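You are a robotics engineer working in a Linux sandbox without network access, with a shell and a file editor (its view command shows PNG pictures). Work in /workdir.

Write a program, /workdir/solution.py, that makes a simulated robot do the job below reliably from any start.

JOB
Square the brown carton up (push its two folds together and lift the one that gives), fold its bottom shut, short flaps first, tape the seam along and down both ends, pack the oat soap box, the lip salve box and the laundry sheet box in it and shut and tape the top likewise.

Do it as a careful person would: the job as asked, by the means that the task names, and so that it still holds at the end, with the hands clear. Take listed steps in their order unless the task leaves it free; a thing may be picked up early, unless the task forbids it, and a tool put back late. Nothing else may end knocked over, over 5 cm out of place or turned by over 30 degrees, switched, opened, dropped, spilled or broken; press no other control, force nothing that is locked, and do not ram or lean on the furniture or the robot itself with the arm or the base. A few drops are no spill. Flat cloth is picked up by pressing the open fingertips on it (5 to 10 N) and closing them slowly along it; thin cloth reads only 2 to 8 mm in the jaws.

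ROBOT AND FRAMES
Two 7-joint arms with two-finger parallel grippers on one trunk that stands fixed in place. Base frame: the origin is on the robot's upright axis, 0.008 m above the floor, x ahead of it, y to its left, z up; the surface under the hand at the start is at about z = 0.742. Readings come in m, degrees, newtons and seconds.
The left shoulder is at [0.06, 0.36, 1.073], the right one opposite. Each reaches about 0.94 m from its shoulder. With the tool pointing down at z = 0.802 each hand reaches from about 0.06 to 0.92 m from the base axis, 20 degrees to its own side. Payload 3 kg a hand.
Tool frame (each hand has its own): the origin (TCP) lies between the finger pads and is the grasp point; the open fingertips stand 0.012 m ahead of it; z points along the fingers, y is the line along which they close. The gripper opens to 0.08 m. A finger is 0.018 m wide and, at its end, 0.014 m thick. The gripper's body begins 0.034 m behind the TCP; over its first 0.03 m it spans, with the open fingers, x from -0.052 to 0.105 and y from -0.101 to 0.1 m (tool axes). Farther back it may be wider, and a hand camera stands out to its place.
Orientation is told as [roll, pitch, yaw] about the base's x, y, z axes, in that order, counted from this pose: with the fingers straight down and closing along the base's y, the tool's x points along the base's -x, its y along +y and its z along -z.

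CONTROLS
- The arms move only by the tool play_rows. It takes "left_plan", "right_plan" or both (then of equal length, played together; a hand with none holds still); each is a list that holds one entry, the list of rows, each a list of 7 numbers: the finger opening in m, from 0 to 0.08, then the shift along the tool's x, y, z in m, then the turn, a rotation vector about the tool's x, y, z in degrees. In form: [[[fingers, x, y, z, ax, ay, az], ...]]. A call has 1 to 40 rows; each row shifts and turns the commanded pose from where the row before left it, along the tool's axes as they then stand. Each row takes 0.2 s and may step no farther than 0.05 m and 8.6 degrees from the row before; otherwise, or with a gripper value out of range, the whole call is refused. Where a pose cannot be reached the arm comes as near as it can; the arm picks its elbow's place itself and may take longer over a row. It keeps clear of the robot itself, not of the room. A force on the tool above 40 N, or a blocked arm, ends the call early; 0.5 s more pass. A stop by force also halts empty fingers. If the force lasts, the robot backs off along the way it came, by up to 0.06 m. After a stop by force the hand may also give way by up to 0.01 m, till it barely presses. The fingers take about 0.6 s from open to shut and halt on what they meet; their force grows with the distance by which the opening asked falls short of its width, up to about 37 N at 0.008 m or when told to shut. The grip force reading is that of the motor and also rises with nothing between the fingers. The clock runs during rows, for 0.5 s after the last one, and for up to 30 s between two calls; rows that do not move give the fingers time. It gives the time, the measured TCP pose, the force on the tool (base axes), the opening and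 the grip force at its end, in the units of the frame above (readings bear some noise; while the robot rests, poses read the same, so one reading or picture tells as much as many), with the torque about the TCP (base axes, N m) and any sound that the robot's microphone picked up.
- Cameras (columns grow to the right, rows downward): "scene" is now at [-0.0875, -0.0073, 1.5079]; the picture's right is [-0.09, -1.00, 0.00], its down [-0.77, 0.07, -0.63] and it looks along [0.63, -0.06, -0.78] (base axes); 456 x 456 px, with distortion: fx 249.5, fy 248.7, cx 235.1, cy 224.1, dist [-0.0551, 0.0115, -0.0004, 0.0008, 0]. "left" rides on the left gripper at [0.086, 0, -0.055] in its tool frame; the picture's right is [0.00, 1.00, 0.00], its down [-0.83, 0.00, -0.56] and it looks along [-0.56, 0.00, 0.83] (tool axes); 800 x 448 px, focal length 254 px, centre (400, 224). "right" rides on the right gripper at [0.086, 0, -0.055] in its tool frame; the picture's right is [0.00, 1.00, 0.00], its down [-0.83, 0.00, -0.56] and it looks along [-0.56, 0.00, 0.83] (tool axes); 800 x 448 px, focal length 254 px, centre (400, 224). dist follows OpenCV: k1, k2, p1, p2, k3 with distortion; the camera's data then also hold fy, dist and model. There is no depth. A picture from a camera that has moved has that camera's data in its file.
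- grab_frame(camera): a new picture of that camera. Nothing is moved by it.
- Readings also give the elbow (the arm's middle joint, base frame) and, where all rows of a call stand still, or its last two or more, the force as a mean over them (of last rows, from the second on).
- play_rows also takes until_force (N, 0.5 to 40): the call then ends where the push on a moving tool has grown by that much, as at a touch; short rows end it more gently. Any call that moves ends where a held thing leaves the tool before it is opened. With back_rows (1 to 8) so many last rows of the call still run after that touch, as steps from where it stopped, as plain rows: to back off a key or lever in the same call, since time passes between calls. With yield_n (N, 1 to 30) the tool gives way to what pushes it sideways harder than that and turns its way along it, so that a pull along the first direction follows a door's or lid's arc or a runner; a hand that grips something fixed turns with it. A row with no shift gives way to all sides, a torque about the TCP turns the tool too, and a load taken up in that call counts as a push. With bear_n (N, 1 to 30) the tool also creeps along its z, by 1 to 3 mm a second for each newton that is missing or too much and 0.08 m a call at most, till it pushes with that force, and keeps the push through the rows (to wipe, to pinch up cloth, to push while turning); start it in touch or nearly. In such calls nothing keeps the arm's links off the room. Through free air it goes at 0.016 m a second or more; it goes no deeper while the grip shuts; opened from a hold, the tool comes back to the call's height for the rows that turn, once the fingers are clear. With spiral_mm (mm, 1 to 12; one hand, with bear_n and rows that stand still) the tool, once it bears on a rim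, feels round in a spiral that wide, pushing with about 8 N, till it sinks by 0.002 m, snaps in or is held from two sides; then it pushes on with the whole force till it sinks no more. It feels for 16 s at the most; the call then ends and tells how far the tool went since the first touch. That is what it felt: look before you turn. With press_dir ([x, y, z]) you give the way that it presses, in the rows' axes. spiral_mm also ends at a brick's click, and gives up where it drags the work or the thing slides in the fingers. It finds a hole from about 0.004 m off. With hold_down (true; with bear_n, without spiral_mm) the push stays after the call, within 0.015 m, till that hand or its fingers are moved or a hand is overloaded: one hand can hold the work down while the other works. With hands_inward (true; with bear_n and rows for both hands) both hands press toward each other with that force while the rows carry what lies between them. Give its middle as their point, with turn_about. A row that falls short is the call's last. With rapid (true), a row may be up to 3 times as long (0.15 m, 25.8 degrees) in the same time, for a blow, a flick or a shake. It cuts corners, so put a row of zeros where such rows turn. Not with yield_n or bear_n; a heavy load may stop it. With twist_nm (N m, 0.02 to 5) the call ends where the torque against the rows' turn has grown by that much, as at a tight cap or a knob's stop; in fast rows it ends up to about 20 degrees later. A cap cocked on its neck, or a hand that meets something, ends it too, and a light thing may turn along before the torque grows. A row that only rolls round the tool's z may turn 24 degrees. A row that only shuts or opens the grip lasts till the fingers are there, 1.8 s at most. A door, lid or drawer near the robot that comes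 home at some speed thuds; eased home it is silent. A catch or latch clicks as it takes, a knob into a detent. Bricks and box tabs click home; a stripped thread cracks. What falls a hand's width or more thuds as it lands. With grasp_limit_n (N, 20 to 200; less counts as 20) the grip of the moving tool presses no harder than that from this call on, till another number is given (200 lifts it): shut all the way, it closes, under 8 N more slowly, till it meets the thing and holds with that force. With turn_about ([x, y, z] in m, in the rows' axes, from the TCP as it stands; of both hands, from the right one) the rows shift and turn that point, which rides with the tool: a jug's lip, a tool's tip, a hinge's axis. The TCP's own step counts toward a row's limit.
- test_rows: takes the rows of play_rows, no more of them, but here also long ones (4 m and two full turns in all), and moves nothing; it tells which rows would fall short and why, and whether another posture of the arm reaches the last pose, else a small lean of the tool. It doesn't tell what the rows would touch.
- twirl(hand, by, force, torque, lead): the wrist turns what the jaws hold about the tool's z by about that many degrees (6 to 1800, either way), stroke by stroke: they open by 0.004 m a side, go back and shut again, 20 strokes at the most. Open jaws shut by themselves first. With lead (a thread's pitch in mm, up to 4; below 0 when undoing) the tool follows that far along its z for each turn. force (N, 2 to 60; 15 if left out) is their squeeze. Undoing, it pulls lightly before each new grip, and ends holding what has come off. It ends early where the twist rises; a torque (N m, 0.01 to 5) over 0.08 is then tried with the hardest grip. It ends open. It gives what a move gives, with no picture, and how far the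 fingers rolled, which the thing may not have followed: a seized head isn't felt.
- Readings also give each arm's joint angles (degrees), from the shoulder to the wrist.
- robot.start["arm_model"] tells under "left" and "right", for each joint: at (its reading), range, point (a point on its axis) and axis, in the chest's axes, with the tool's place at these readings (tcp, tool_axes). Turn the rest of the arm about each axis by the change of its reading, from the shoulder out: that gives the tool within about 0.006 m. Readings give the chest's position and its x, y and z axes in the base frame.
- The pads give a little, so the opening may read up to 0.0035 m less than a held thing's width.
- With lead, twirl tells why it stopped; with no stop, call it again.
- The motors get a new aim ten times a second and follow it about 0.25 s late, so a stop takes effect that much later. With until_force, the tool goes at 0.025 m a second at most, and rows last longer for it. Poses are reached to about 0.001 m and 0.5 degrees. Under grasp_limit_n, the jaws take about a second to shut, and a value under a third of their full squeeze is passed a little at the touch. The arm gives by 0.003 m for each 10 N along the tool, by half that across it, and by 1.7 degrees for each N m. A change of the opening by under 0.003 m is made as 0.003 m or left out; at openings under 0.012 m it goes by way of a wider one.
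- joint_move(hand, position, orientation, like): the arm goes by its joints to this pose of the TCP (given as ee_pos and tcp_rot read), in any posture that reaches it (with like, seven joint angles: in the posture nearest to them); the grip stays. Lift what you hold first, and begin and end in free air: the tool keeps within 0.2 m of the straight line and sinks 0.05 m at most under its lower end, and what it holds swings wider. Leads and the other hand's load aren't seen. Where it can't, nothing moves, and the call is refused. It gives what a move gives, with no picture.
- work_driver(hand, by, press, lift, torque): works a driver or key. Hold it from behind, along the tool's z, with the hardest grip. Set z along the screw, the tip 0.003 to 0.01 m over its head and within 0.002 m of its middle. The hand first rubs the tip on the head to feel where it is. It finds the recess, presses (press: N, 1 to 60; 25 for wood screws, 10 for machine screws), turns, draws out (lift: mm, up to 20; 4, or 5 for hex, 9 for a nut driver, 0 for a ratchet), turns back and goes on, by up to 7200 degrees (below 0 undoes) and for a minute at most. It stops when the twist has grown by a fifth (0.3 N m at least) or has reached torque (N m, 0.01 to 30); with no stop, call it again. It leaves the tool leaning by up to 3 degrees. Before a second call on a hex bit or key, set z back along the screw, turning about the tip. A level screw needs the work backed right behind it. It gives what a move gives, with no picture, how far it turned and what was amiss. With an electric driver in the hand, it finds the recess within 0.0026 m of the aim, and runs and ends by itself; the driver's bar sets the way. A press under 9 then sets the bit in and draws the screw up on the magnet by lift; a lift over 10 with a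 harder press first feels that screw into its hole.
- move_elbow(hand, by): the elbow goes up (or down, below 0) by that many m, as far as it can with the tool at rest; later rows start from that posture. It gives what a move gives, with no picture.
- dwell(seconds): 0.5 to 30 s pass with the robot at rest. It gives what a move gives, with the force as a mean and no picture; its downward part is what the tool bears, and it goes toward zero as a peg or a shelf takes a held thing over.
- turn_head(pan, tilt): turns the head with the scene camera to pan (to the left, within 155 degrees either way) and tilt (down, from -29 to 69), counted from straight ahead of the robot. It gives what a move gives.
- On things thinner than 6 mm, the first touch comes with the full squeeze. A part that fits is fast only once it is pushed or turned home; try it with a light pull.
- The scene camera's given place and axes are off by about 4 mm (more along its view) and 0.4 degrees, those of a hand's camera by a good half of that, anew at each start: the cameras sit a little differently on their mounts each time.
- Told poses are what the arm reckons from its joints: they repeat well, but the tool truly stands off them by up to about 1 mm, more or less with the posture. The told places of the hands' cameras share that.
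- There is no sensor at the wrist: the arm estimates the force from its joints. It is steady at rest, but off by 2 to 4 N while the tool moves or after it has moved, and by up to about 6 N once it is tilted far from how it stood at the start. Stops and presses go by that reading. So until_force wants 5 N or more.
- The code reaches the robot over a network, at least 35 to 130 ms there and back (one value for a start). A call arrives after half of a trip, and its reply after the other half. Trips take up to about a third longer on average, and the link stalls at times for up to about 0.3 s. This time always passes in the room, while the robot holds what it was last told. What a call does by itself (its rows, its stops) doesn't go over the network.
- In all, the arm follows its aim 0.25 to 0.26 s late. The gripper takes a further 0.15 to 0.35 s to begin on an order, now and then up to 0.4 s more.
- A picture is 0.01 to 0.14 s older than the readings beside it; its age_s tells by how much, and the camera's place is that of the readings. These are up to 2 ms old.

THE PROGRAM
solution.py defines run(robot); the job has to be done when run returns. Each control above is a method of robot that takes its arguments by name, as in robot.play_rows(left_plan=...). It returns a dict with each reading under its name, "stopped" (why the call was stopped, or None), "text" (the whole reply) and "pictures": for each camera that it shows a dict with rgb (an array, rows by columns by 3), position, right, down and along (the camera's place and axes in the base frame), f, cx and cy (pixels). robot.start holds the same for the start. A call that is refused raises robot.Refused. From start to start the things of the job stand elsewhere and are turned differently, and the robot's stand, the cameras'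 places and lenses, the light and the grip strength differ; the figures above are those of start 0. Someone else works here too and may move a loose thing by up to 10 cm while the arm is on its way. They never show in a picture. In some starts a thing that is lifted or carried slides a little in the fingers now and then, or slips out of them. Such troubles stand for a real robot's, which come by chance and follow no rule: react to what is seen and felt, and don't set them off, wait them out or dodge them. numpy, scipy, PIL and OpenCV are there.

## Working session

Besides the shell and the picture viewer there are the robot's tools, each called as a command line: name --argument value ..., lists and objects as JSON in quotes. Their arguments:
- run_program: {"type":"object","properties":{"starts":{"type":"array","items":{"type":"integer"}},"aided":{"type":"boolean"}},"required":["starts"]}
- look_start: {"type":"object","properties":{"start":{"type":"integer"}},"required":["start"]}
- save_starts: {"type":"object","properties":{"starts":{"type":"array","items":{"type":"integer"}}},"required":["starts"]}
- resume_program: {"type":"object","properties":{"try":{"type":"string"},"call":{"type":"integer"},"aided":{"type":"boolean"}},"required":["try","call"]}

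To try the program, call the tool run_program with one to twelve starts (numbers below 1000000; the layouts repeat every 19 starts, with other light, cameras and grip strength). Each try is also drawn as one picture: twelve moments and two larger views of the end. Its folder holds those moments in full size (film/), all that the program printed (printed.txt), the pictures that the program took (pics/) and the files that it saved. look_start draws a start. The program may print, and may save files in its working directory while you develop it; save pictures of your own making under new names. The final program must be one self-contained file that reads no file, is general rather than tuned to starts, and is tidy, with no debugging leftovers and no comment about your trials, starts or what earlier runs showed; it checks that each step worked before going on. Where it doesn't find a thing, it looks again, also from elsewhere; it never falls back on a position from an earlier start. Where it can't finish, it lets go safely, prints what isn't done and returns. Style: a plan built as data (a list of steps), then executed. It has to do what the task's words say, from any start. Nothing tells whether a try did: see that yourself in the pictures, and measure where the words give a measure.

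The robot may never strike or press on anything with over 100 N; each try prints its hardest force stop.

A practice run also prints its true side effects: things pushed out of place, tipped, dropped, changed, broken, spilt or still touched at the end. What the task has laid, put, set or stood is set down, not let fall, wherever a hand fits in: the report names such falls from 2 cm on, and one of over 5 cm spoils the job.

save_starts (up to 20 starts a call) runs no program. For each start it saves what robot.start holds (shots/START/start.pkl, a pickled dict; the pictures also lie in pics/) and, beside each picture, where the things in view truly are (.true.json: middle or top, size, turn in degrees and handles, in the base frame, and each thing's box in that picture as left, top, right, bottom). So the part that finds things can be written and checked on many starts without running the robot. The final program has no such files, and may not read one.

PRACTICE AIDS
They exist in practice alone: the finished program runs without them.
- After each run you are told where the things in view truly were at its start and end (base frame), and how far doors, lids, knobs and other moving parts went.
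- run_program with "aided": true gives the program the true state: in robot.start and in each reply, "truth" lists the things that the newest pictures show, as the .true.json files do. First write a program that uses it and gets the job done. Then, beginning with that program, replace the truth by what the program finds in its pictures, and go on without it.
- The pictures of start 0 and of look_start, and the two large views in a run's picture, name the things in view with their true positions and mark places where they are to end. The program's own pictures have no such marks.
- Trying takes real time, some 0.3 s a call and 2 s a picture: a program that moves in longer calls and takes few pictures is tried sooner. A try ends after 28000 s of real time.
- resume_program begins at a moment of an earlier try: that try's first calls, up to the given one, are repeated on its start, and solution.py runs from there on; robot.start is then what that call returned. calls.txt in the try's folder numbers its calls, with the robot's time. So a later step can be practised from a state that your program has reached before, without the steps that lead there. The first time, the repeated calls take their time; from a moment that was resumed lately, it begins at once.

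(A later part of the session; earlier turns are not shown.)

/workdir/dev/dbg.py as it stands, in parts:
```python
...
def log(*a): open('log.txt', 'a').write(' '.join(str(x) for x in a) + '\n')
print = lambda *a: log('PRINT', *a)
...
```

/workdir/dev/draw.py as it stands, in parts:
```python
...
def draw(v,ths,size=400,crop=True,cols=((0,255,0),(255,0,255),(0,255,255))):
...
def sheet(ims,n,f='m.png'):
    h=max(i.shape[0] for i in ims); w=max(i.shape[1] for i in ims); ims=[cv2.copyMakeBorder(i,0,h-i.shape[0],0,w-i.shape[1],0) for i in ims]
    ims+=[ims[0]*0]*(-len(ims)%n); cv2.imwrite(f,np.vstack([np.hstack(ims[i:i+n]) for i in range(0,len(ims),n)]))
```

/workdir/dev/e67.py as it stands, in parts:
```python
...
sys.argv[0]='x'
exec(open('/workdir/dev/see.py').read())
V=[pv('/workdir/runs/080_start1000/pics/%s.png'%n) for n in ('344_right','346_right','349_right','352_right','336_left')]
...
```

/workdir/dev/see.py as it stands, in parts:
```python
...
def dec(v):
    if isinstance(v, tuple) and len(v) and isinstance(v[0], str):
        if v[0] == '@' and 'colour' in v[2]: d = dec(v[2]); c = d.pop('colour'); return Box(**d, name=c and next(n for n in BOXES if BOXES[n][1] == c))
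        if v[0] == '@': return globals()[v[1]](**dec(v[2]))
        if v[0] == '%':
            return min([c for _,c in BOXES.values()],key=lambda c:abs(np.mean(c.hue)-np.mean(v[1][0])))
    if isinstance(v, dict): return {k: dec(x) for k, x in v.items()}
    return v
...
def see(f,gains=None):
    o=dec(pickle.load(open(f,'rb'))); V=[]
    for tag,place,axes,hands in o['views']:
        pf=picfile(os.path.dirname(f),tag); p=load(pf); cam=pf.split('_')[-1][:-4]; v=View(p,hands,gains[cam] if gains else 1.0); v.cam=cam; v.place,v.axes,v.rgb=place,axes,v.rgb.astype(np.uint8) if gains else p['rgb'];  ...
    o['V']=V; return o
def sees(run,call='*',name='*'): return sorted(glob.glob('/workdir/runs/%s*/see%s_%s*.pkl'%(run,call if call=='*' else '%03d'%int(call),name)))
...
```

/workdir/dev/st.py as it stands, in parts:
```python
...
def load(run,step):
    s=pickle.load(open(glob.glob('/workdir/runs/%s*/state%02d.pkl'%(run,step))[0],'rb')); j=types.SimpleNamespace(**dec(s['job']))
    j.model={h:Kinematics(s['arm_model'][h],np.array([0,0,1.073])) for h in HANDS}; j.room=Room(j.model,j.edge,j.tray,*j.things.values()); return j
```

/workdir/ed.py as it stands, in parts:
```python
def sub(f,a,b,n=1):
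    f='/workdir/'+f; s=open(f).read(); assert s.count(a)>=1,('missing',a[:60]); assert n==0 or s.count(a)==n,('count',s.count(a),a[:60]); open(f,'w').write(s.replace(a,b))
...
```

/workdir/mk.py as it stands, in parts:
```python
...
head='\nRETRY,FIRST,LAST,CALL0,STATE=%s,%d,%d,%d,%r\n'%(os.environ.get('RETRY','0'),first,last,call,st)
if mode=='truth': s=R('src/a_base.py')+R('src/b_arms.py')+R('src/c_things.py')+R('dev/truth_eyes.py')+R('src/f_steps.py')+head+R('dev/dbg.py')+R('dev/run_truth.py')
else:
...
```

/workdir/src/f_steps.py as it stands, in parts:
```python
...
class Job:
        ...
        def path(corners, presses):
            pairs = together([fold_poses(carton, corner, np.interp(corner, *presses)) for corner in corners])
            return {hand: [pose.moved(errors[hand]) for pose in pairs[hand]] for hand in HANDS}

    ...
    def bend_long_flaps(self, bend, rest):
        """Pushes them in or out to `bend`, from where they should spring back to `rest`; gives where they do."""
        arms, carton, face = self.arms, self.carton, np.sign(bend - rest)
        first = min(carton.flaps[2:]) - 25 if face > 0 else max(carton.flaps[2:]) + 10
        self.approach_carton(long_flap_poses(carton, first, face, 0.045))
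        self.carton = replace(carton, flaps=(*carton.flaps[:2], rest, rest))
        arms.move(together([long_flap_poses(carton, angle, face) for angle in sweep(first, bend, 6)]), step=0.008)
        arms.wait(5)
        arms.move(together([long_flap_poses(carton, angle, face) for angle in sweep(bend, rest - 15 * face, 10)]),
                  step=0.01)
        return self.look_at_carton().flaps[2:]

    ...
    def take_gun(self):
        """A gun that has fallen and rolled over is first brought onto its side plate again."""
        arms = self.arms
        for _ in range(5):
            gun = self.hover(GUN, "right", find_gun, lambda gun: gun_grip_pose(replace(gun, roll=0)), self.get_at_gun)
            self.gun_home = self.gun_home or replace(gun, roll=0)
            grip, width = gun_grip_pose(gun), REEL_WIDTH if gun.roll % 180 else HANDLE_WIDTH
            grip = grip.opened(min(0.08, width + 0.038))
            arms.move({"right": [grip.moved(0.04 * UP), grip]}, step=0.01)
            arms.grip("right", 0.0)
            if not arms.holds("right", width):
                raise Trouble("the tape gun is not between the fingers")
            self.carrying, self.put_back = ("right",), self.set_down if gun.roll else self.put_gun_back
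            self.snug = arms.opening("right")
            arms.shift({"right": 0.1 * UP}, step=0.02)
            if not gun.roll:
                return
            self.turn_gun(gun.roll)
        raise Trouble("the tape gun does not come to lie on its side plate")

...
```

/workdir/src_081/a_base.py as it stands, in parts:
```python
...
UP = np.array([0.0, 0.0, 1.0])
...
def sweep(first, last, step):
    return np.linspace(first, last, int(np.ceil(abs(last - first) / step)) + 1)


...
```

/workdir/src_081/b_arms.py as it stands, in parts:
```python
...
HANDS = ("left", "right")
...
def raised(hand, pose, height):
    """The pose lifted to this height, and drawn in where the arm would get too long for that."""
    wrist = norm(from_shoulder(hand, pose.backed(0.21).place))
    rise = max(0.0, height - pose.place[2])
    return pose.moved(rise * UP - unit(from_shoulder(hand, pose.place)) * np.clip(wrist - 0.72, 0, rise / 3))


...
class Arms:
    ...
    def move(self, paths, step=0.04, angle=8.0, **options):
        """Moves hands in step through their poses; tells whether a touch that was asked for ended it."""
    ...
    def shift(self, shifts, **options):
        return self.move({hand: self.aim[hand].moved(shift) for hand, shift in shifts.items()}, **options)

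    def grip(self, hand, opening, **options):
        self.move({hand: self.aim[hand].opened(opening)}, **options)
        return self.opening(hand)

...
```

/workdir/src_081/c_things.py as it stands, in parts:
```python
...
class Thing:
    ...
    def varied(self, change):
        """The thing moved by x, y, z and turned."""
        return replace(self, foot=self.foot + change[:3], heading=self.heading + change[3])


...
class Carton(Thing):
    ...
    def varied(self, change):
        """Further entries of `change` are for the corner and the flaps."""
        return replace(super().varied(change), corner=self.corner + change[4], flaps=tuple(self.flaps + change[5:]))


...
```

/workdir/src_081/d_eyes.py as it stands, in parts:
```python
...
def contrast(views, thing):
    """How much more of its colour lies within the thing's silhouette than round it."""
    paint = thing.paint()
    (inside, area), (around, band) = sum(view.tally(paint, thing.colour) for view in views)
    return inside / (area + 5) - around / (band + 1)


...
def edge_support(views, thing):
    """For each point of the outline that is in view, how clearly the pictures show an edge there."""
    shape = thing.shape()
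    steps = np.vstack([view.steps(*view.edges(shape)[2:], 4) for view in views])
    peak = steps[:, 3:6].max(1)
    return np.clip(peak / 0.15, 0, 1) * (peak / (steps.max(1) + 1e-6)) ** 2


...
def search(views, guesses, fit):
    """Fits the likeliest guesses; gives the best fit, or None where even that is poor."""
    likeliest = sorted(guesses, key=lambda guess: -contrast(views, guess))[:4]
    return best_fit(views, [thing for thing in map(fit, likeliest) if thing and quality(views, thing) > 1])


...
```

View /workdir/m.png

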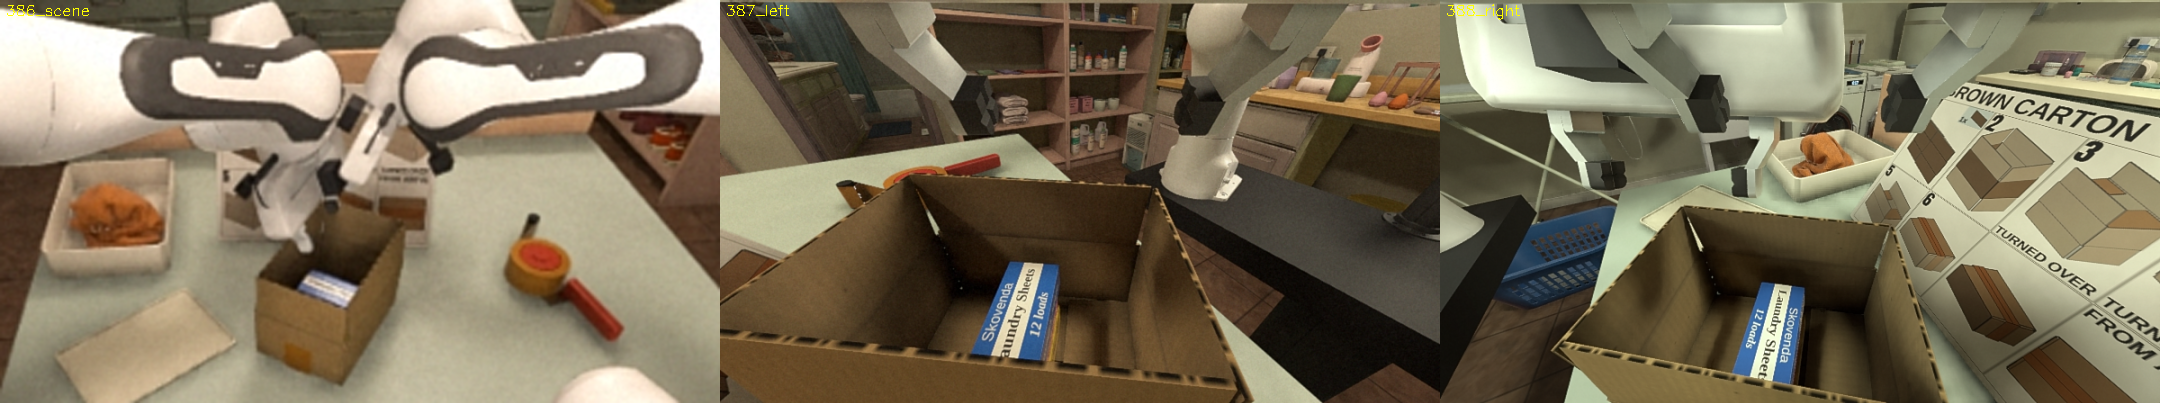

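```bash
cd /workdir && sed -n 1,262p src/d_eyes.py; cat dev/see.py
```

```text
# ---------------------------------------------------------------- seeing

GRAIN = 0.0013  # the models are no truer than this, however near the camera comes
CARD_TINT = np.array([1.32, 1.0, 0.64])  # red, green and blue of the card, to a camera without a colour cast


class Pads(NamedTuple):
    """The dark pads of a hand's fingertips."""
    hand: Pose
    colour = DARK

    def shape(self):
        place, axes, opening = self.hand
        parts = ((0.0045, 0.001, (0.009, 0.004, 0.007)), (-0.0003, 0.0015, (0.0058, 0.001, 0.0065)))
        return np.array([[place + axes @ [0.0008, sign * (opening / 2 + out), ahead], *(axes * half).T]
                         for sign in (-1, 1) for out, ahead, half in parts])

    paint = shape

    def varied(self, change):
        return Pads(self.hand.moved(change))


def silhouette(outlines, size, band):
    """Masks of the area that these sets of pixels span, and of a band round it."""
    inside = np.zeros(size, np.uint8)
    for corners in (outlines * 16).astype(np.int32):
        cv2.fillConvexPoly(inside, cv2.convexHull(corners), 1, shift=4)
    return inside, cv2.dilate(inside, np.ones((2 * band + 1,) * 2, np.uint8)) - inside


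class View:
    """A picture with its camera's data; what the hands hide is left out."""

    def __init__(self, picture, hands, gains=1.0):
        self.place = np.array(picture["position"])
        self.axes = np.array([picture["right"], picture["down"], picture["along"]])
        self.focal = picture["f"]
        self.centre = np.array([picture["cx"], picture["cy"]]) - 0.5
        self.rgb = cv2.GaussianBlur(np.minimum(picture["rgb"] * gains, 255).astype(np.float32), (0, 0), 0.8)
        self.hsv = cv2.cvtColor(self.rgb / 255, cv2.COLOR_RGB2HSV)
        red, green, blue = np.log(self.rgb + 15).transpose(2, 0, 1)
        self.tones = np.dstack([(red + green + blue) / 3, 2.5 * (red - green), 2.5 * (green - blue)])
        self.clear = np.ones(red.shape, np.uint8)
        for corners in CORNERS @ hands:
            if self.depth(corners).min() > 0.02:
                cv2.fillConvexPoly(self.clear, cv2.convexHull(self.project(corners).astype(np.int32)), 0)
        self.clear = cv2.erode(self.clear, np.ones((21, 21), np.uint8), borderValue=0)
        self.matches = {}

    def depth(self, points):
        return (points - self.place) @ self.axes[2]

    def project(self, points):
        local = (points - self.place) @ self.axes.T
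        return self.centre + self.focal * np.clip(local[..., :2] / np.maximum(local[..., 2:], 0.01), -6, 6)

    @staticmethod
    def sample(image, pixels):
        """Values of an image at a two-dimensional array of pixels."""
        return cv2.remap(image, pixels.astype(np.float32), None, cv2.INTER_LINEAR)

    def shows(self, points):
        return (self.depth(points) > 0.03) & (self.sample(self.clear, self.project(points)) > 0)

    def match(self, colour):
        """How well each pixel has this colour, from 0 to 1."""
        if colour not in self.matches:
            hue, saturation, value = self.hsv.transpose(2, 0, 1)
            self.matches[colour] = (np.interp(wrap(hue, np.mean(colour.hue)), colour.hue, [0, 1, 1, 0])
                                    * np.interp(saturation, colour.saturation, [0, 1, 1, 0])
                                    * np.interp(value, colour.value, [0, 1, 1, 0])).astype(np.float32)
        return self.matches[colour]

    def tally(self, shape, colour):
        """Of the shape's silhouette and of a band round it: how much has the colour, how much is in view."""
        pixels = self.project(CORNERS @ shape) / 2
        low, high = pixels.min((0, 1)), pixels.max((0, 1))
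        band = int(np.clip(0.06 * norm(high - low), 2, 10))
        left, top = np.maximum(low.astype(int) - band, 0)
        right, bottom = np.maximum(high.astype(int) + band + 2, 0)
        window = np.s_[2 * top:2 * bottom:2, 2 * left:2 * right:2]
        clear, match = self.clear[window], self.match(colour)[window]
        if not clear.size or self.depth(shape[:, 0]).max() < 0.03:
            return np.zeros((2, 2))
        masks = [mask & clear > 0 for mask in silhouette(pixels - (left, top), clear.shape, band)]
        return np.array([(match[mask].sum(), mask.sum()) for mask in masks])

    def edges(self, shape):
        """The points of the blocks' outlines that are in view: index, weights, pixel, and a step across the edge."""
        spacing = min(0.012, norm(shape[:, 1:]).max() / 6)
        index, weights, axis = edge_points(shape, spacing)
        points, along = points_of(shape, index, weights), shape[index, axis]
        facing = np.sign(np.einsum("nkd,nd->nk", shape[index, 1:], self.place - points) * weights[:, 1:])
        facing[np.arange(len(axis)), axis - 1] = 0
        keep = (facing.sum(1) == 0) & (norm(along) > spacing / 3)
        index, weights, points, along = index[keep], weights[keep], points[keep], unit(along[keep])
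        (ends, half), (eye, _) = within(shape, points), within(shape, self.place[None])
        limits = np.array([(sign * (half + 0.001) - eye) / (ends - eye + 1e-12) for sign in (-1, 1)])
        enter, leave = limits.min(0).max(-1), limits.max(0).min(-1)
        hidden = (enter < np.minimum(leave, 1)) & (leave > 0) & (np.arange(len(shape))[:, None] != index)
        pixels = self.project(points)
        normals = unit(self.project(points + 0.001 * along) - pixels)[:, ::-1] * [1, -1]
        normals *= np.maximum(1, GRAIN * self.focal / np.maximum(self.depth(points), 0.03))[:, None]
        keep = ~hidden.any(0) & self.shows(points[None])[0]
        return index[keep], weights[keep], pixels[keep], normals[keep]

    def steps(self, pixels, normals, reach):
        """Strength of the picture's edges at whole steps along each normal, out to `reach` either way."""
        if not len(pixels):
            return np.zeros((0, 2 * reach + 1))
        line = pixels[:, None] + np.arange(-reach - 1, reach + 2)[:, None] * normals[:, None]
        aside = normals[:, None, ::-1] * [1, -1]
        tones = sum(self.sample(self.tones, line + offset * aside) for offset in (-2, 0, 2)) / 3
        return norm(tones[:, 2:] - tones[:, :-2])


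def contrast(views, thing):
    """How much more of its colour lies within the thing's silhouette than round it."""
    paint = thing.paint()
    (inside, area), (around, band) = sum(view.tally(paint, thing.colour) for view in views)
    return inside / (area + 5) - around / (band + 1)


def climb(views, thing, steps):
    """Shifts the thing by ever smaller steps to where its silhouette fits best."""
    best = contrast(views, thing)
    for scale in (1, 0.4, 0.15):
        moves = [sign * scale * move for move in np.diag(steps) if move.any() for sign in (-1, 1)]
        for _ in range(8):
            before = best
            for move in moves:
                other = thing.varied(move)
                score = contrast(views, other)
                if score > best:
                    thing, best = other, score
            if best < before + 0.002:
                break
    return thing


def edge_support(views, thing):
    """For each point of the outline that is in view, how clearly the pictures show an edge there."""
    shape = thing.shape()
    steps = np.vstack([view.steps(*view.edges(shape)[2:], 4) for view in views])
    peak = steps[:, 3:6].max(1)
    return np.clip(peak / 0.15, 0, 1) * (peak / (steps.max(1) + 1e-6)) ** 2


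def refine(views, thing, spread, reaches=(7, 5, 3, 3)):
    """Fits the outline to the pictures' edges; `spread` tells how unsure each figure of the thing is."""
    freedoms = np.array([move for move in np.diag(spread) if move.any()])
    first, change = thing, np.zeros(len(freedoms))
    for reach in reaches:
        shape, nudged = thing.shape(), [thing.varied(0.01 * move).shape() for move in freedoms]
        offsets = np.arange(-reach, reach + 1)
        slopes, misses, trusts = [], [], []
        for view in views:
            index, weights, pixels, normals = view.edges(shape)
            steps = view.steps(pixels, normals, reach + 1)
            crests = (steps[:, 1:-1] >= steps[:, :-2]) & (steps[:, 1:-1] > steps[:, 2:])
            best = np.argmax(steps[:, 1:-1] * crests * np.exp(-(offsets / reach) ** 2), 1)
            rows = np.arange(len(best))
            before, peak, after = (steps[rows, best + k] for k in range(3))
            misses.append(offsets[best] + np.clip((after - before) / (4 * peak - 2 * (after + before) + 1e-6), -1, 1))
            trusts.append(np.clip(peak / 0.3, 0, 1) ** 2 * crests[rows, best])
            slopes.append([100 * ((view.project(points_of(other, index, weights)) - pixels) * normals).sum(1)
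                           / norm(normals) ** 2 for other in nudged])
        slope, trust = np.hstack(slopes), np.hstack(trusts)
        miss = np.hstack(misses) + change @ slope
        for _ in range(5):
            weighted = slope * trust / (1 + (3 * (miss - change @ slope) / reach) ** 2)
            change = np.linalg.solve(weighted @ slope.T + 4 * np.eye(len(change)), weighted @ miss)
        thing = first.varied(change @ freedoms)
    return thing


def likeness(views, thing):
    """Colour and outline taken together, from 0 to 2."""
    support = edge_support(views, thing)
    return contrast(views, thing) + support.sum() / (len(support) + 2)


def quality(views, thing):
    """Above 1 where the pictures bear the thing out."""
    support = edge_support(views, thing)
    return min(contrast(views, thing) / 0.28, support.sum() / (len(support) + 2) / 0.66)


def best_fit(views, fits):
    """The fit that accounts for most of what the pictures show."""
    return max(filter(None, fits), default=None,
               key=lambda thing: contrast(views, thing) * (edge_support(views, thing) - 0.55).sum())


def search(views, guesses, fit):
    """Fits the likeliest guesses; gives the best fit, or None where even that is poor."""
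    likeliest = sorted(guesses, key=lambda guess: -contrast(views, guess))[:4]
    return best_fit(views, [thing for thing in map(fit, likeliest) if thing and quality(views, thing) > 1])


def scatter(views, thing, patch, reach, turns):
    """Guesses within reach: where, on a map of the thing's colour, its `patch` fits at one of these turns."""
    cell, corners = 0.004, CORNERS @ patch - thing.foot
    ticks = np.arange(-reach, reach, cell)
    feet = thing.foot + np.stack(np.meshgrid(ticks, ticks, [0]), -1)[:, :, 0]
    grid = feet + corners[..., 2].mean() * UP
    seen = [view.shows(grid) for view in views]
    colours = sum(view.sample(view.match(thing.colour), view.project(grid)) * shown for view, shown in zip(views, seen))
    colours = (colours / np.maximum(sum(seen), 1)).astype(np.float32)
    half, fits = int(norm(corners).max() / cell) + 5, []
    for angle in turns:
        inside, around = silhouette((corners @ turn(UP, angle).T)[..., :2] / cell + half, (2 * half + 1,) * 2, 3)
        fits.append(cv2.filter2D(colours, -1, inside / inside.sum() - around / around.sum()))
    fit, angles = np.max(fits, 0), np.array(turns)[np.argmax(fits, 0)]
    peaks = (fit == ndimage.maximum_filter(fit, 5)) & (fit > 0.05)
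    return [replace(thing, foot=feet[peaks][i], heading=thing.heading + angles[peaks][i])
            for i in np.argsort(-fit[peaks])[:12]]


def find_carton(views, carton, reach, height=0.0):
    """Looks within `reach` of the given carton; `height` tells how unsure the table's height is."""
    corner = 2 if carton.stance != "lying" else 15 * (carton.corner > FLAT)
    in_view = (2, 3) if max(carton.flaps[2:]) > 20 else (2, 3, 0, 1)  # folded, the long flaps hide the short ones
    loose = [i for i in in_view if carton.flaps[i] not in (0, 90)]

    def fit(guess):
        starts = guess, climb(views, guess, [0.015, 0.015, 0, 6, 7 * (corner > 5), 0, 0, 0, 0])
        guess = max((refine(views, start, [0.01, 0.01, height, 4, corner, 0, 0, 0, 0]) for start in starts),
                    key=partial(likeness, views))
        for i in loose + loose[:-1]:
            tries = [guess.varied(np.eye(9)[5 + i] * (angle - guess.flaps[i]))
                     for angle in (sweep(-25, 99, 2) if i < 2 else sweep(-91, 89, 2))]
            guess = max(tries, key=lambda other: (edge_support(views, other) - 0.55).sum()
                        - 0.15 * min(20, abs(other.flaps[i] - carton.flaps[i])))
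        return refine(views, guess, [0.005, 0.005, height, 2, corner, *(4 * (i in loose) for i in range(4))], (4, 3))

    return (search(views, [carton], fit)
            or search(views, scatter(views, carton, carton.bulk(), reach, range(-84, 90, 12)), fit))


def still_there(views, carton):
    seen = refine(views, carton, [0.004, 0.004, 0, 1.5, 2 * (carton.corner > FLAT),
                                  *(3 * (flap not in (0, 90)) for flap in carton.flaps)])
    return seen.near(carton) and quality(views, seen) > 1.05


def find_gun(views, gun, reach):
    def fit(guess):
        gun = refine(views, climb(views, guess, [0.008, 0.008, 0, 5]), [0.01, 0.01, 0, 4])
        whole = any(view.shows(gun.shape()[None, :2, 0]).all() for view in views)
        return gun if whole and edge_support(views, gun).mean() > 0.72 and likeness(views, gun) > 1.4 else None

    guesses = [scatter(views, form, form.paint(), reach, range(first, first + 180, 8))
               for form in (replace(gun, roll=roll) for roll in GUN_RESTS) for first in (-90, 90)]
    return max(filter(None, (search(views, some, fit) for some in ([gun], *guesses))),
               key=partial(likeness, views), default=None)


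def find_box(views, box, reach):
    """Also as it may lie after a fall: on another box, on its side or on its end."""
    def fit(guess):
for f in ('off2','tr','draw'): exec(open('/workdir/dev/%s.py'%f).read())
from vis import load
import os,re
def dec(v):
    if isinstance(v, tuple) and len(v) and isinstance(v[0], str):
        if v[0] == '@' and 'colour' in v[2]: d = dec(v[2]); c = d.pop('colour'); return Box(**d, name=c and next(n for n in BOXES if BOXES[n][1] == c))
        if v[0] == '@': return globals()[v[1]](**dec(v[2]))
        if v[0] == '%':
            return min([c for _,c in BOXES.values()],key=lambda c:abs(np.mean(c.hue)-np.mean(v[1][0])))
    if isinstance(v, dict): return {k: dec(x) for k, x in v.items()}
    return v
def picfile(d,tag):
    P=sorted(glob.glob(d+'/pics/*.png'),key=lambda p:int(os.path.basename(p).split('_')[0])); C=[int(l.split()[0]) for l in open(d+'/calls.txt') if 'grab_frame' in l]
    if os.path.basename(d)<'046':
        L={int(l.split()[0]) for l in open(d+'/log.txt') if re.match(r' \d+ t',l)}; k=min(L)-1
        for n in range(min(L),tag+1): k+=n in L or k+1 in C
        tag=k if tag>min(L) else tag
    return dict(zip(C[::-1],P[::-1]))[tag]
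def see(f,gains=None):
    o=dec(pickle.load(open(f,'rb'))); V=[]
    for tag,place,axes,hands in o['views']:
        pf=picfile(os.path.dirname(f),tag); p=load(pf); cam=pf.split('_')[-1][:-4]; v=View(p,hands,gains[cam] if gains else 1.0); v.cam=cam; v.place,v.axes,v.rgb=place,axes,v.rgb.astype(np.uint8) if gains else p['rgb']; V.append(v)
    o['V']=V; return o
def sees(run,call='*',name='*'): return sorted(glob.glob('/workdir/runs/%s*/see%s_%s*.pkl'%(run,call if call=='*' else '%03d'%int(call),name)))
def refind(o): return globals()['find_'+o['name']](o['V'],o['guess'],*o['args'])
if __name__=='__main__' and os.path.basename(sys.argv[0])=='see.py':
    ims=[]; crop=os.environ.get('FULL') is None
    for a in sys.argv[1:]:
        o=see(sees(*a.split(':'))[0]); ims+=[draw(v,[t for t in (o['true'] or o['guess'],o['found']) if t],400 if crop else 330,crop) for v in o['V']]
    sheet(ims,min(len(ims),4 if crop else 2))
def pv(f,gains=1.0,opening=0.08):
    p=load(f); cam=np.array([p['right'],p['down'],p['along']]); loc=np.array([[0,1,0],[-0.83,0,-0.56],[-0.56,0,0.83]]); ax=cam.T@unit(loc)
    v=View(p,hand_shape(Pose(p['position']-ax@[0.086,0,-0.055],ax,opening)),gains); v.rgb=v.rgb.astype(np.uint8); return v
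```

```bash
cd /workdir && cat > dev/e74.py <<'EOF'
exec(open('/workdir/dev/see.py').read())
o=see(sees('083_start1009',334)[0]); V=o['V']; g=o['found']
for a in range(-21,90,4):
    t=replace(g,flaps=(*g.flaps[:3],a)); s=edge_support(V,t); print(a,len(s),'%.1f'%(s-0.55).sum(),'%.3f'%contrast(V,t),[ '%.1f/%d'%((lambda s:((s-0.55).sum(),len(s)))(edge_support([v],t))) for v in V])
for a in (4,5,6,7,8): t=replace(g,flaps=(*g.flaps[:3],a)); s=edge_support(V,t); print(a,len(s),'%.1f'%(s-0.55).sum(),'%.3f'%contrast(V,t))
sheet([draw(v,[t],500,True) for t in (o['true'],g) for v in V],2)
EOF
OMP_NUM_THREADS=1 python3 dev/e74.py; cat dev/draw.py
```

```text
-21 265 47.6 0.513 ['15.8/127', '31.8/138']
-17 264 48.1 0.526 ['16.3/127', '31.8/137']
-13 261 46.1 0.539 ['13.8/126', '32.3/135']
-9 261 45.4 0.554 ['12.7/126', '32.8/135']
-5 259 44.4 0.568 ['12.4/125', '32.0/134']
-1 238 56.6 0.582 ['25.3/112', '31.2/126']
3 231 59.1 0.590 ['26.2/107', '32.8/124']
7 230 71.8 0.595 ['22.6/108', '49.1/122']
11 234 53.4 0.593 ['19.0/110', '34.4/124']
15 232 51.5 0.584 ['19.9/109', '31.6/123']
19 236 55.7 0.573 ['20.2/111', '35.6/125']
23 236 53.3 0.560 ['17.1/110', '36.2/126']
27 237 56.2 0.548 ['18.9/110', '37.3/127']
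31 238 57.6 0.532 ['20.1/110', '37.5/128']
35 256 68.8 0.521 ['28.3/127', '40.5/129']
39 273 67.4 0.520 ['28.4/127', '39.0/146']
43 273 63.4 0.520 ['26.8/127', '36.6/146']
47 273 62.3 0.520 ['27.5/127', '34.8/146']
51 272 69.6 0.520 ['29.9/126', '39.7/146']
55 273 68.0 0.520 ['28.8/127', '39.2/146']
59 273 68.2 0.519 ['30.6/128', '37.6/145']
63 272 69.8 0.519 ['30.1/127', '39.7/145']
67 269 70.4 0.519 ['31.0/127', '39.4/142']
71 268 66.5 0.519 ['30.9/127', '35.6/141']
75 286 75.7 0.519 ['38.2/145', '37.5/141']
79 286 74.9 0.519 ['38.1/145', '36.8/141']
83 285 74.0 0.519 ['39.8/145', '34.2/140']
87 284 74.8 0.519 ['40.7/144', '34.0/140']
4 229 63.6 0.590
5 228 66.4 0.594
6 228 74.1 0.594
7 230 71.8 0.595
8 229 66.7 0.598
def pose_of(r,h): return Pose(np.array(r[h+'_ee_pos']),Rotation.from_euler('xyz',r[h+'_tcp_rot'],degrees=True).as_matrix()@FINGERS_DOWN,r[h+'_width'])
def views_of(r,pics):
    hands=np.vstack([hand_shape(pose_of(r,h)) for h in HANDS]); V={c:View(p,hands) for c,p in pics.items()}
    for c in V: V[c].rgb=pics[c]['rgb']
    return V
def draw(v,ths,size=400,crop=True,cols=((0,255,0),(255,0,255),(0,255,255))):
    im=v.rgb[:,:,::-1].copy(); im[v.clear==0]=im[v.clear==0]*0.7+np.array([60,0,0])
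    H,W=im.shape[:2]
    if crop:
        p=np.clip(v.project(CORNERS@ths[0].shape()).reshape(-1,2),0,[W,H]); c=(p.min(0)+p.max(0))/2; r=max((p.max(0)-p.min(0)).max()*0.62,20); s=size/2/r; o=c-r; out=(size,size)
    else: s=size/H; o=np.zeros(2); out=(int(W*s),size)
    im=cv2.warpAffine(im,np.array([[s,0,-o[0]*s],[0,s,-o[1]*s]]),out,flags=cv2.INTER_CUBIC)
    for t,col in zip(ths,cols):
        for q in v.edges(t.shape())[2]: cv2.circle(im,tuple(((q-o)*s*16).astype(int)),16,col,-1,cv2.LINE_AA,4)
    return im
def sheet(ims,n,f='m.png'):
    h=max(i.shape[0] for i in ims); w=max(i.shape[1] for i in ims); ims=[cv2.copyMakeBorder(i,0,h-i.shape[0],0,w-i.shape[1],0) for i in ims]
    ims+=[ims[0]*0]*(-len(ims)%n); cv2.imwrite(f,np.vstack([np.hstack(ims[i:i+n]) for i in range(0,len(ims),n)]))
```

View /workdir/m.png

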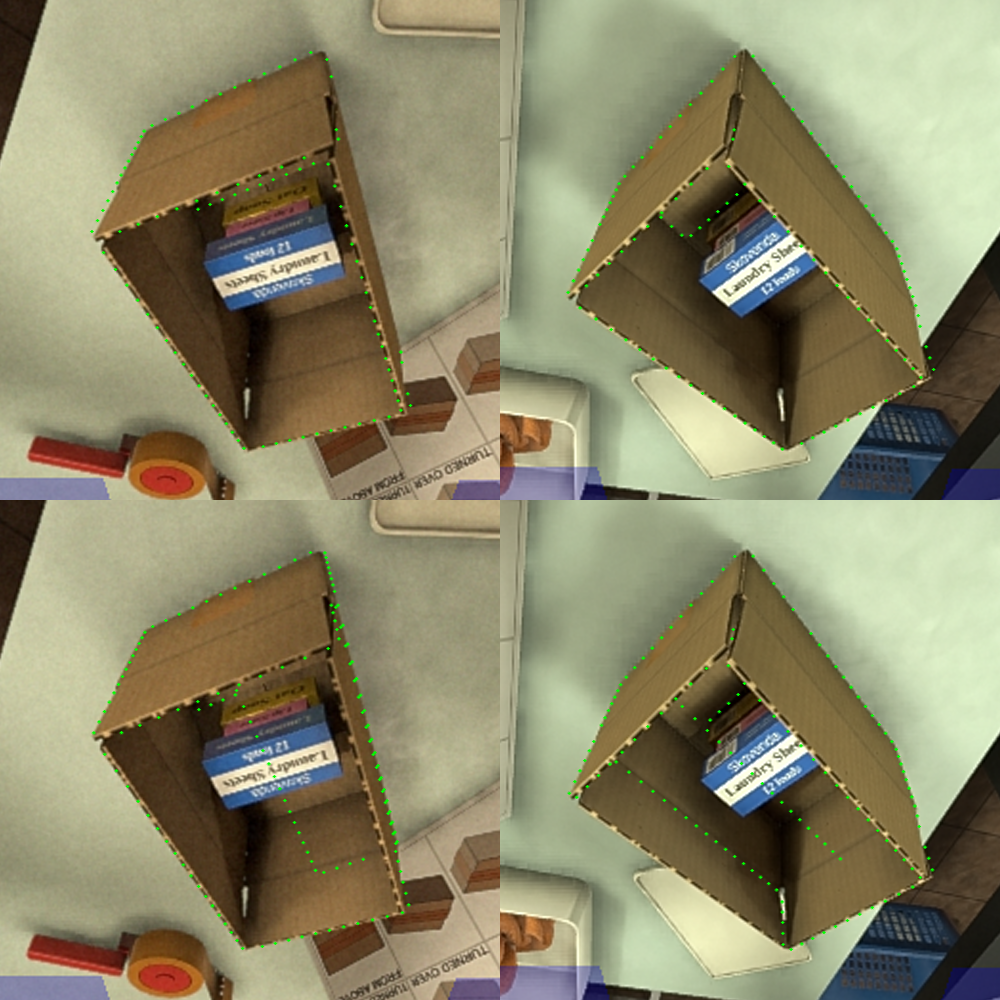

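```bash
cd /workdir && nproc && cat > dev/e75.py <<'EOF'
exec(open('/workdir/dev/see.py').read())
import random,time
from multiprocessing import Pool
def gains_of(d):
    m=re.search(r'gains (\S+) (\S+)',open(d+'/log.txt').read())
    return m and dict(zip(HANDS,(np.array(eval(m[k]))/100 for k in (1,2))))
def job(f):
    try:
        o=dec(pickle.load(open(f,'rb'))); g,t,c=o['found'],o['true'],o['guess']
        if not(g and t) or o['args'][0]==0 or g.stance=='lying' or g.stance!=t.stance: return []
        in_view=(2,3) if max(c.flaps[2:])>20 else (2,3,0,1); loose=[i for i in in_view if c.flaps[i] not in (0,90)]
        if not loose or min(t.flaps[2:])>85: return []
        V=see(f,gains_of(os.path.dirname(f)))['V']; out=[]
        for i in loose:
            A=np.array(sweep(-25,99,2) if i<2 else sweep(-91,89,2)); T=[g.varied(np.eye(9)[5+i]*(a-g.flaps[i])) for a in A]
            out.append((f,i,t.flaps[i],c.flaps[i],g.flaps[i],A,np.array([(lambda s:(s.sum(),len(s)))(edge_support(V,x)) for x in T]),np.array([contrast(V,x) for x in T])))
        return out
    except Exception as e: return []
F=sees('07[6-9]',name='carton*')+sees('08[13]',name='carton*')
t0=time.time(); R=sum(Pool(2).map(job,F,4),[]); pickle.dump(R,open('/tmp/flaps.pkl','wb')); print(len(F),len(R),time.time()-t0)
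EOF
OMP_NUM_THREADS=1 python3 dev/e75.py
```

```text
2
1414 862 191.86726427078247
```

```bash
cd /workdir && cat > dev/e76.py <<'EOF'
import pickle,numpy as np
R=pickle.load(open('/tmp/flaps.pkl','rb'))
def kind(r): return ('s' if r[1]<2 else 'L')+'%d'%(round(r[2]/30)*30)
for base,w in ((0.55,0),(0.55,100),(0.55,200),(0.55,400),(0.65,0),(0.65,100),(0.65,200),(0.7,200)):
    M={}
    for r in R:
        f,i,t,c,g,A,S,C=r; s=S[:,0]-base*S[:,1]+w*C-0.15*np.minimum(20,abs(A-c))
        if not (abs(A-t)<6).any(): continue
        M.setdefault(kind(r),[]).append((s[abs(A-t)<6].max()-s[abs(A-t)>12].max(),A[np.argmax(s)]-t,f))
    print(base,w,' | '.join('%s n%d %s e%.1f'%(k,len(v),','.join('%.0f'%x for x in np.percentile([a[0] for a in v],[0,2,10,50])),np.percentile([abs(a[1]) for a in v],95)) for k,v in sorted(M.items())))
    if w==200 and base==0.55: print([(k,round(a[0],1),round(a[1]),a[2][14:]) for k,v in M.items() for a in v if a[0]<4])
EOF
python3 dev/e76.py
```

```text
0.55 0 L-60 n234 -3,14,18,24 e2.1 | L0 n206 -1,5,9,18 e1.5 | L30 n2 21,21,22,26 e1.2 | L60 n222 6,9,14,21 e1.8 | s90 n198 6,7,9,13 e2.4
0.55 100 L-60 n234 -3,20,25,31 e2.1 | L0 n206 6,12,16,25 e1.2 | L30 n2 22,22,23,27 e1.2 | L60 n222 6,9,15,21 e1.8 | s90 n198 6,7,9,13 e2.4
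0.55 200 L-60 n234 -1,23,26,37 e2.1 | L0 n206 7,14,22,30 e1.2 | L30 n2 23,23,24,29 e1.2 | L60 n222 5,9,15,21 e1.8 | s90 n198 6,7,9,13 e2.4
[('L-60', np.float64(-1.5), -14, '076_start127/see360_carton57.pkl')]
0.55 400 L-60 n234 2,17,32,44 e2.0 | L0 n206 8,19,28,36 e1.2 | L30 n2 24,25,26,31 e1.2 | L60 n222 4,9,15,21 e1.8 | s90 n198 6,7,9,13 e2.4
0.65 0 L-60 n234 -3,15,20,26 e2.1 | L0 n206 4,7,11,19 e1.4 | L30 n2 17,17,18,22 e1.2 | L60 n222 6,8,13,19 e1.8 | s90 n198 6,8,10,14 e2.4
0.65 100 L-60 n234 -3,22,27,32 e2.1 | L0 n206 9,14,18,26 e1.2 | L30 n2 18,18,19,23 e1.2 | L60 n222 5,8,13,20 e1.8 | s90 n198 6,7,10,14 e2.4
0.65 200 L-60 n234 -1,24,28,37 e2.1 | L0 n206 10,16,23,30 e1.2 | L30 n2 19,19,20,25 e1.2 | L60 n222 5,8,13,20 e1.8 | s90 n198 6,7,10,14 e2.4
0.7 200 L-60 n234 -1,25,29,38 e2.1 | L0 n206 11,17,22,30 e1.2 | L30 n2 17,17,18,23 e1.2 | L60 n222 4,8,13,19 e1.8 | s90 n198 6,7,10,15 e2.4
```

```bash
cd /workdir && python3 - <<'EOF'
from ed import *
f='src/f_steps.py'
sub(f,'else max(carton.flaps[2:]) + 10','else min(max(carton.flaps[2:]) + 10, 18)')
sub(f,'''            arms.shift({"right": 0.1 * UP}, step=0.02)
            if not gun.roll''','''            arms.move({"right": raised("right", arms.aim["right"], grip.place[2] + 0.1)}, step=0.02)
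            if not gun.roll''')
f='src/d_eyes.py'
sub(f,'''(edge_support(views, other) - 0.55).sum()
                        - 0.15''','''(edge_support(views, other) - 0.65).sum() + 200 * contrast(views, other)
                        - 0.15''')
EOF
awk 'length>120{print FILENAME": "FNR}' src/*.py; sed -n 262,352p src/d_eyes.py; python3 mk.py final; python3 dev/unused.py; OMP_NUM_THREADS=1 python3 dev/mock.py 2 13 | tail -5; ls dev/x*.py
```

```text
src/d_eyes.py: 234
    def fit(guess):
        return refine(views, climb(views, guess, [0.006, 0.006, 0, 8]), [0.01, 0.01, 0, 5], (4, 3, 3))

    thin, wide, long = BOXES[box.name][0][::-1]
    sizes = [(long, wide, thin + under) for under in (0, 0.022, 0.031)] + [(long, thin, wide), (wide, thin, long)]
    flat, *fallen = (search(views, [form, *scatter(views, form, form.paint(), reach, range(-90, 90, 10))], fit)
                     for form in (replace(box, size=size) for size in sizes))
    fallen = [form for form in fallen if form and edge_support(views, form).mean() > 0.8]
    return max(filter(None, (flat, *fallen)), key=lambda form: likeness(views, form) + 0.1 * (form is flat),
               default=None)


def shows_inside(views, box, carton):
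    """Goes by the colour alone, since the walls hide a part of the box."""
    box = replace(box, foot=carton.point(up=0.02))
    return any(norm(guess.foot - box.foot) < 0.08 and contrast(views, guess) > 0.12
               for guess in scatter(views, box, box.paint(), 0.1, range(-90, 90, 15)))


def taped_share(views, carton):
    """On how much of the seam, to both sides of it, the colour is richer than the card's."""
    points = np.array([[carton.point(along, across, carton.lid) for along in np.linspace(-0.104, 0.104, 12)]
                       for across in (-0.05, 0.05, -0.008, 0.008)])
    rich = np.array([view.sample(view.tones, view.project(points))[..., 2] * view.shows(points).all(0)
                     for view in views])
    return ((rich[:, 2:] - rich[:, :2]).max(0) > 0.45).all(0).mean()


def find_table_edge(views, carton):
    """The near edge of the table under the flat carton, with `ahead` pointing onto the table."""
    middle = carton.point(HALF_WIDTH)
    beside = np.array([[middle + 0.2 * side * carton.right + ahead * carton.ahead
                        for side in (-1, 1) for ahead in np.linspace(-0.15, 0.15, 30)]])
    alike = []
    for view in views:
        pixels = view.project(beside)
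        tones = view.sample(view.tones, pixels)[view.sample(view.clear, pixels) > 0]
        alike.append(np.exp(-(norm(view.tones - np.median(tones, 0)) / 0.5) ** 2) if len(tones) else 0 * view.clear)
    offsets, edges = np.arange(-0.45, -0.05, 0.004), []
    for heading in range(-30, 31):
        grid = (middle + offsets[:, None, None] * level(heading)
                + np.linspace(-0.4, 0.4, 41)[:, None] * level(heading + 90))
        rise, count = 0, 20
        for view, like in zip(views, alike):
            like, clear = (view.sample(image, view.project(grid)) for image in (like, view.clear))
            both = clear[4:] & clear[:-4]
            rise, count = rise + ((like[4:] - like[:-4]) * both).sum(1), count + both.sum(1)
        best = np.argmax(rise / count)
        edges.append(((rise / count)[best], Thing(middle + offsets[best + 2] * level(heading), heading)))
    strength, edge = max(edges, key=lambda found: found[0])
    return edge if strength > 0.15 else None


class Eyes:
    """Takes the hands' pictures, and corrects them for what it has learnt of each camera."""

    def __init__(self, arms):
        self.arms = arms
        self.offsets = {hand: [] for hand in HANDS}
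        self.gains = {hand: np.ones(3) for hand in HANDS}

    def views(self, *hands, loads=()):
        hiding = np.vstack([hand_shape(self.arms.pose(hand)) for hand in HANDS] + [load.shape() for load in loads])
        views = []
        for hand in hands:
            picture = self.arms.robot.grab_frame(camera=hand)["pictures"][hand]
            views.append(View(picture, hiding, self.gains[hand]))
            views[-1].place -= self.offset(hand, picture)
        return views

    def balance(self, views, carton):
        """Learns the cameras' colour casts from the flat carton; half of its tint is put down to the card itself."""
        ticks = np.linspace(-0.1, 0.1, 12)
        points = np.array([[carton.point(HALF_WIDTH + right, ahead, FLAT_TOP) for right in ticks for ahead in ticks]])
        for hand, view in views.items():
            colours = view.sample(view.rgb, view.project(points))[view.shows(points)]
            if len(colours):
                gains = np.sqrt(CARD_TINT / np.median(colours, 0))
                self.gains[hand] = gains / gains.mean()

    def offset(self, hand, picture):
        """How far the camera sits off its told place, by the fingertips in its pictures."""
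        pose, offsets = self.arms.pose(hand), self.offsets[hand]
        if pose.opening > 0.075 and len(offsets) < 5:
            views = [View(picture, np.zeros((0, 4, 3)))]
            pads = refine(views, climb(views, Pads(pose), [0.003] * 3), [0.003] * 3)
            if edge_support(views, pads).mean() > 0.86:
                offsets.append((pads.hand.place - pose.place) @ pose.axes)
        return pose.axes @ np.median(offsets, 0) if offsets else 0.0


1920 lines; >120: 1 max 121
['                print(f"Could not {step.name}: {trouble}")', '            print("Not done:", "; ".join(left.name for left in PLAN[index:]))']
2 t826
13 t895
dev/x1.py
dev/x2.py
dev/x3.py
dev/x4.py
dev/x5.py
dev/x6.py
dev/x7.py
dev/x8.py
dev/x9.py
```

```bash
cd /workdir && python3 - <<'EOF'
from ed import *
f='src/d_eyes.py'
sub(f,'''(edge_support(views, other) - 0.65).sum() + 200 * contrast(views, other)
                        - 0.15''','''(edge_support(views, other) - 0.65).sum()
                        + 200 * contrast(views, other) - 0.15''')
EOF
RETRY=1 python3 mk.py dev; cat s2.sh
```

```text
python3 sm.py $1 | sed 's/s[0-9]* chose m1[0-9]#[0-9]* [0-9]*s | //g; s/NOTE taped 0.0. | //'
```

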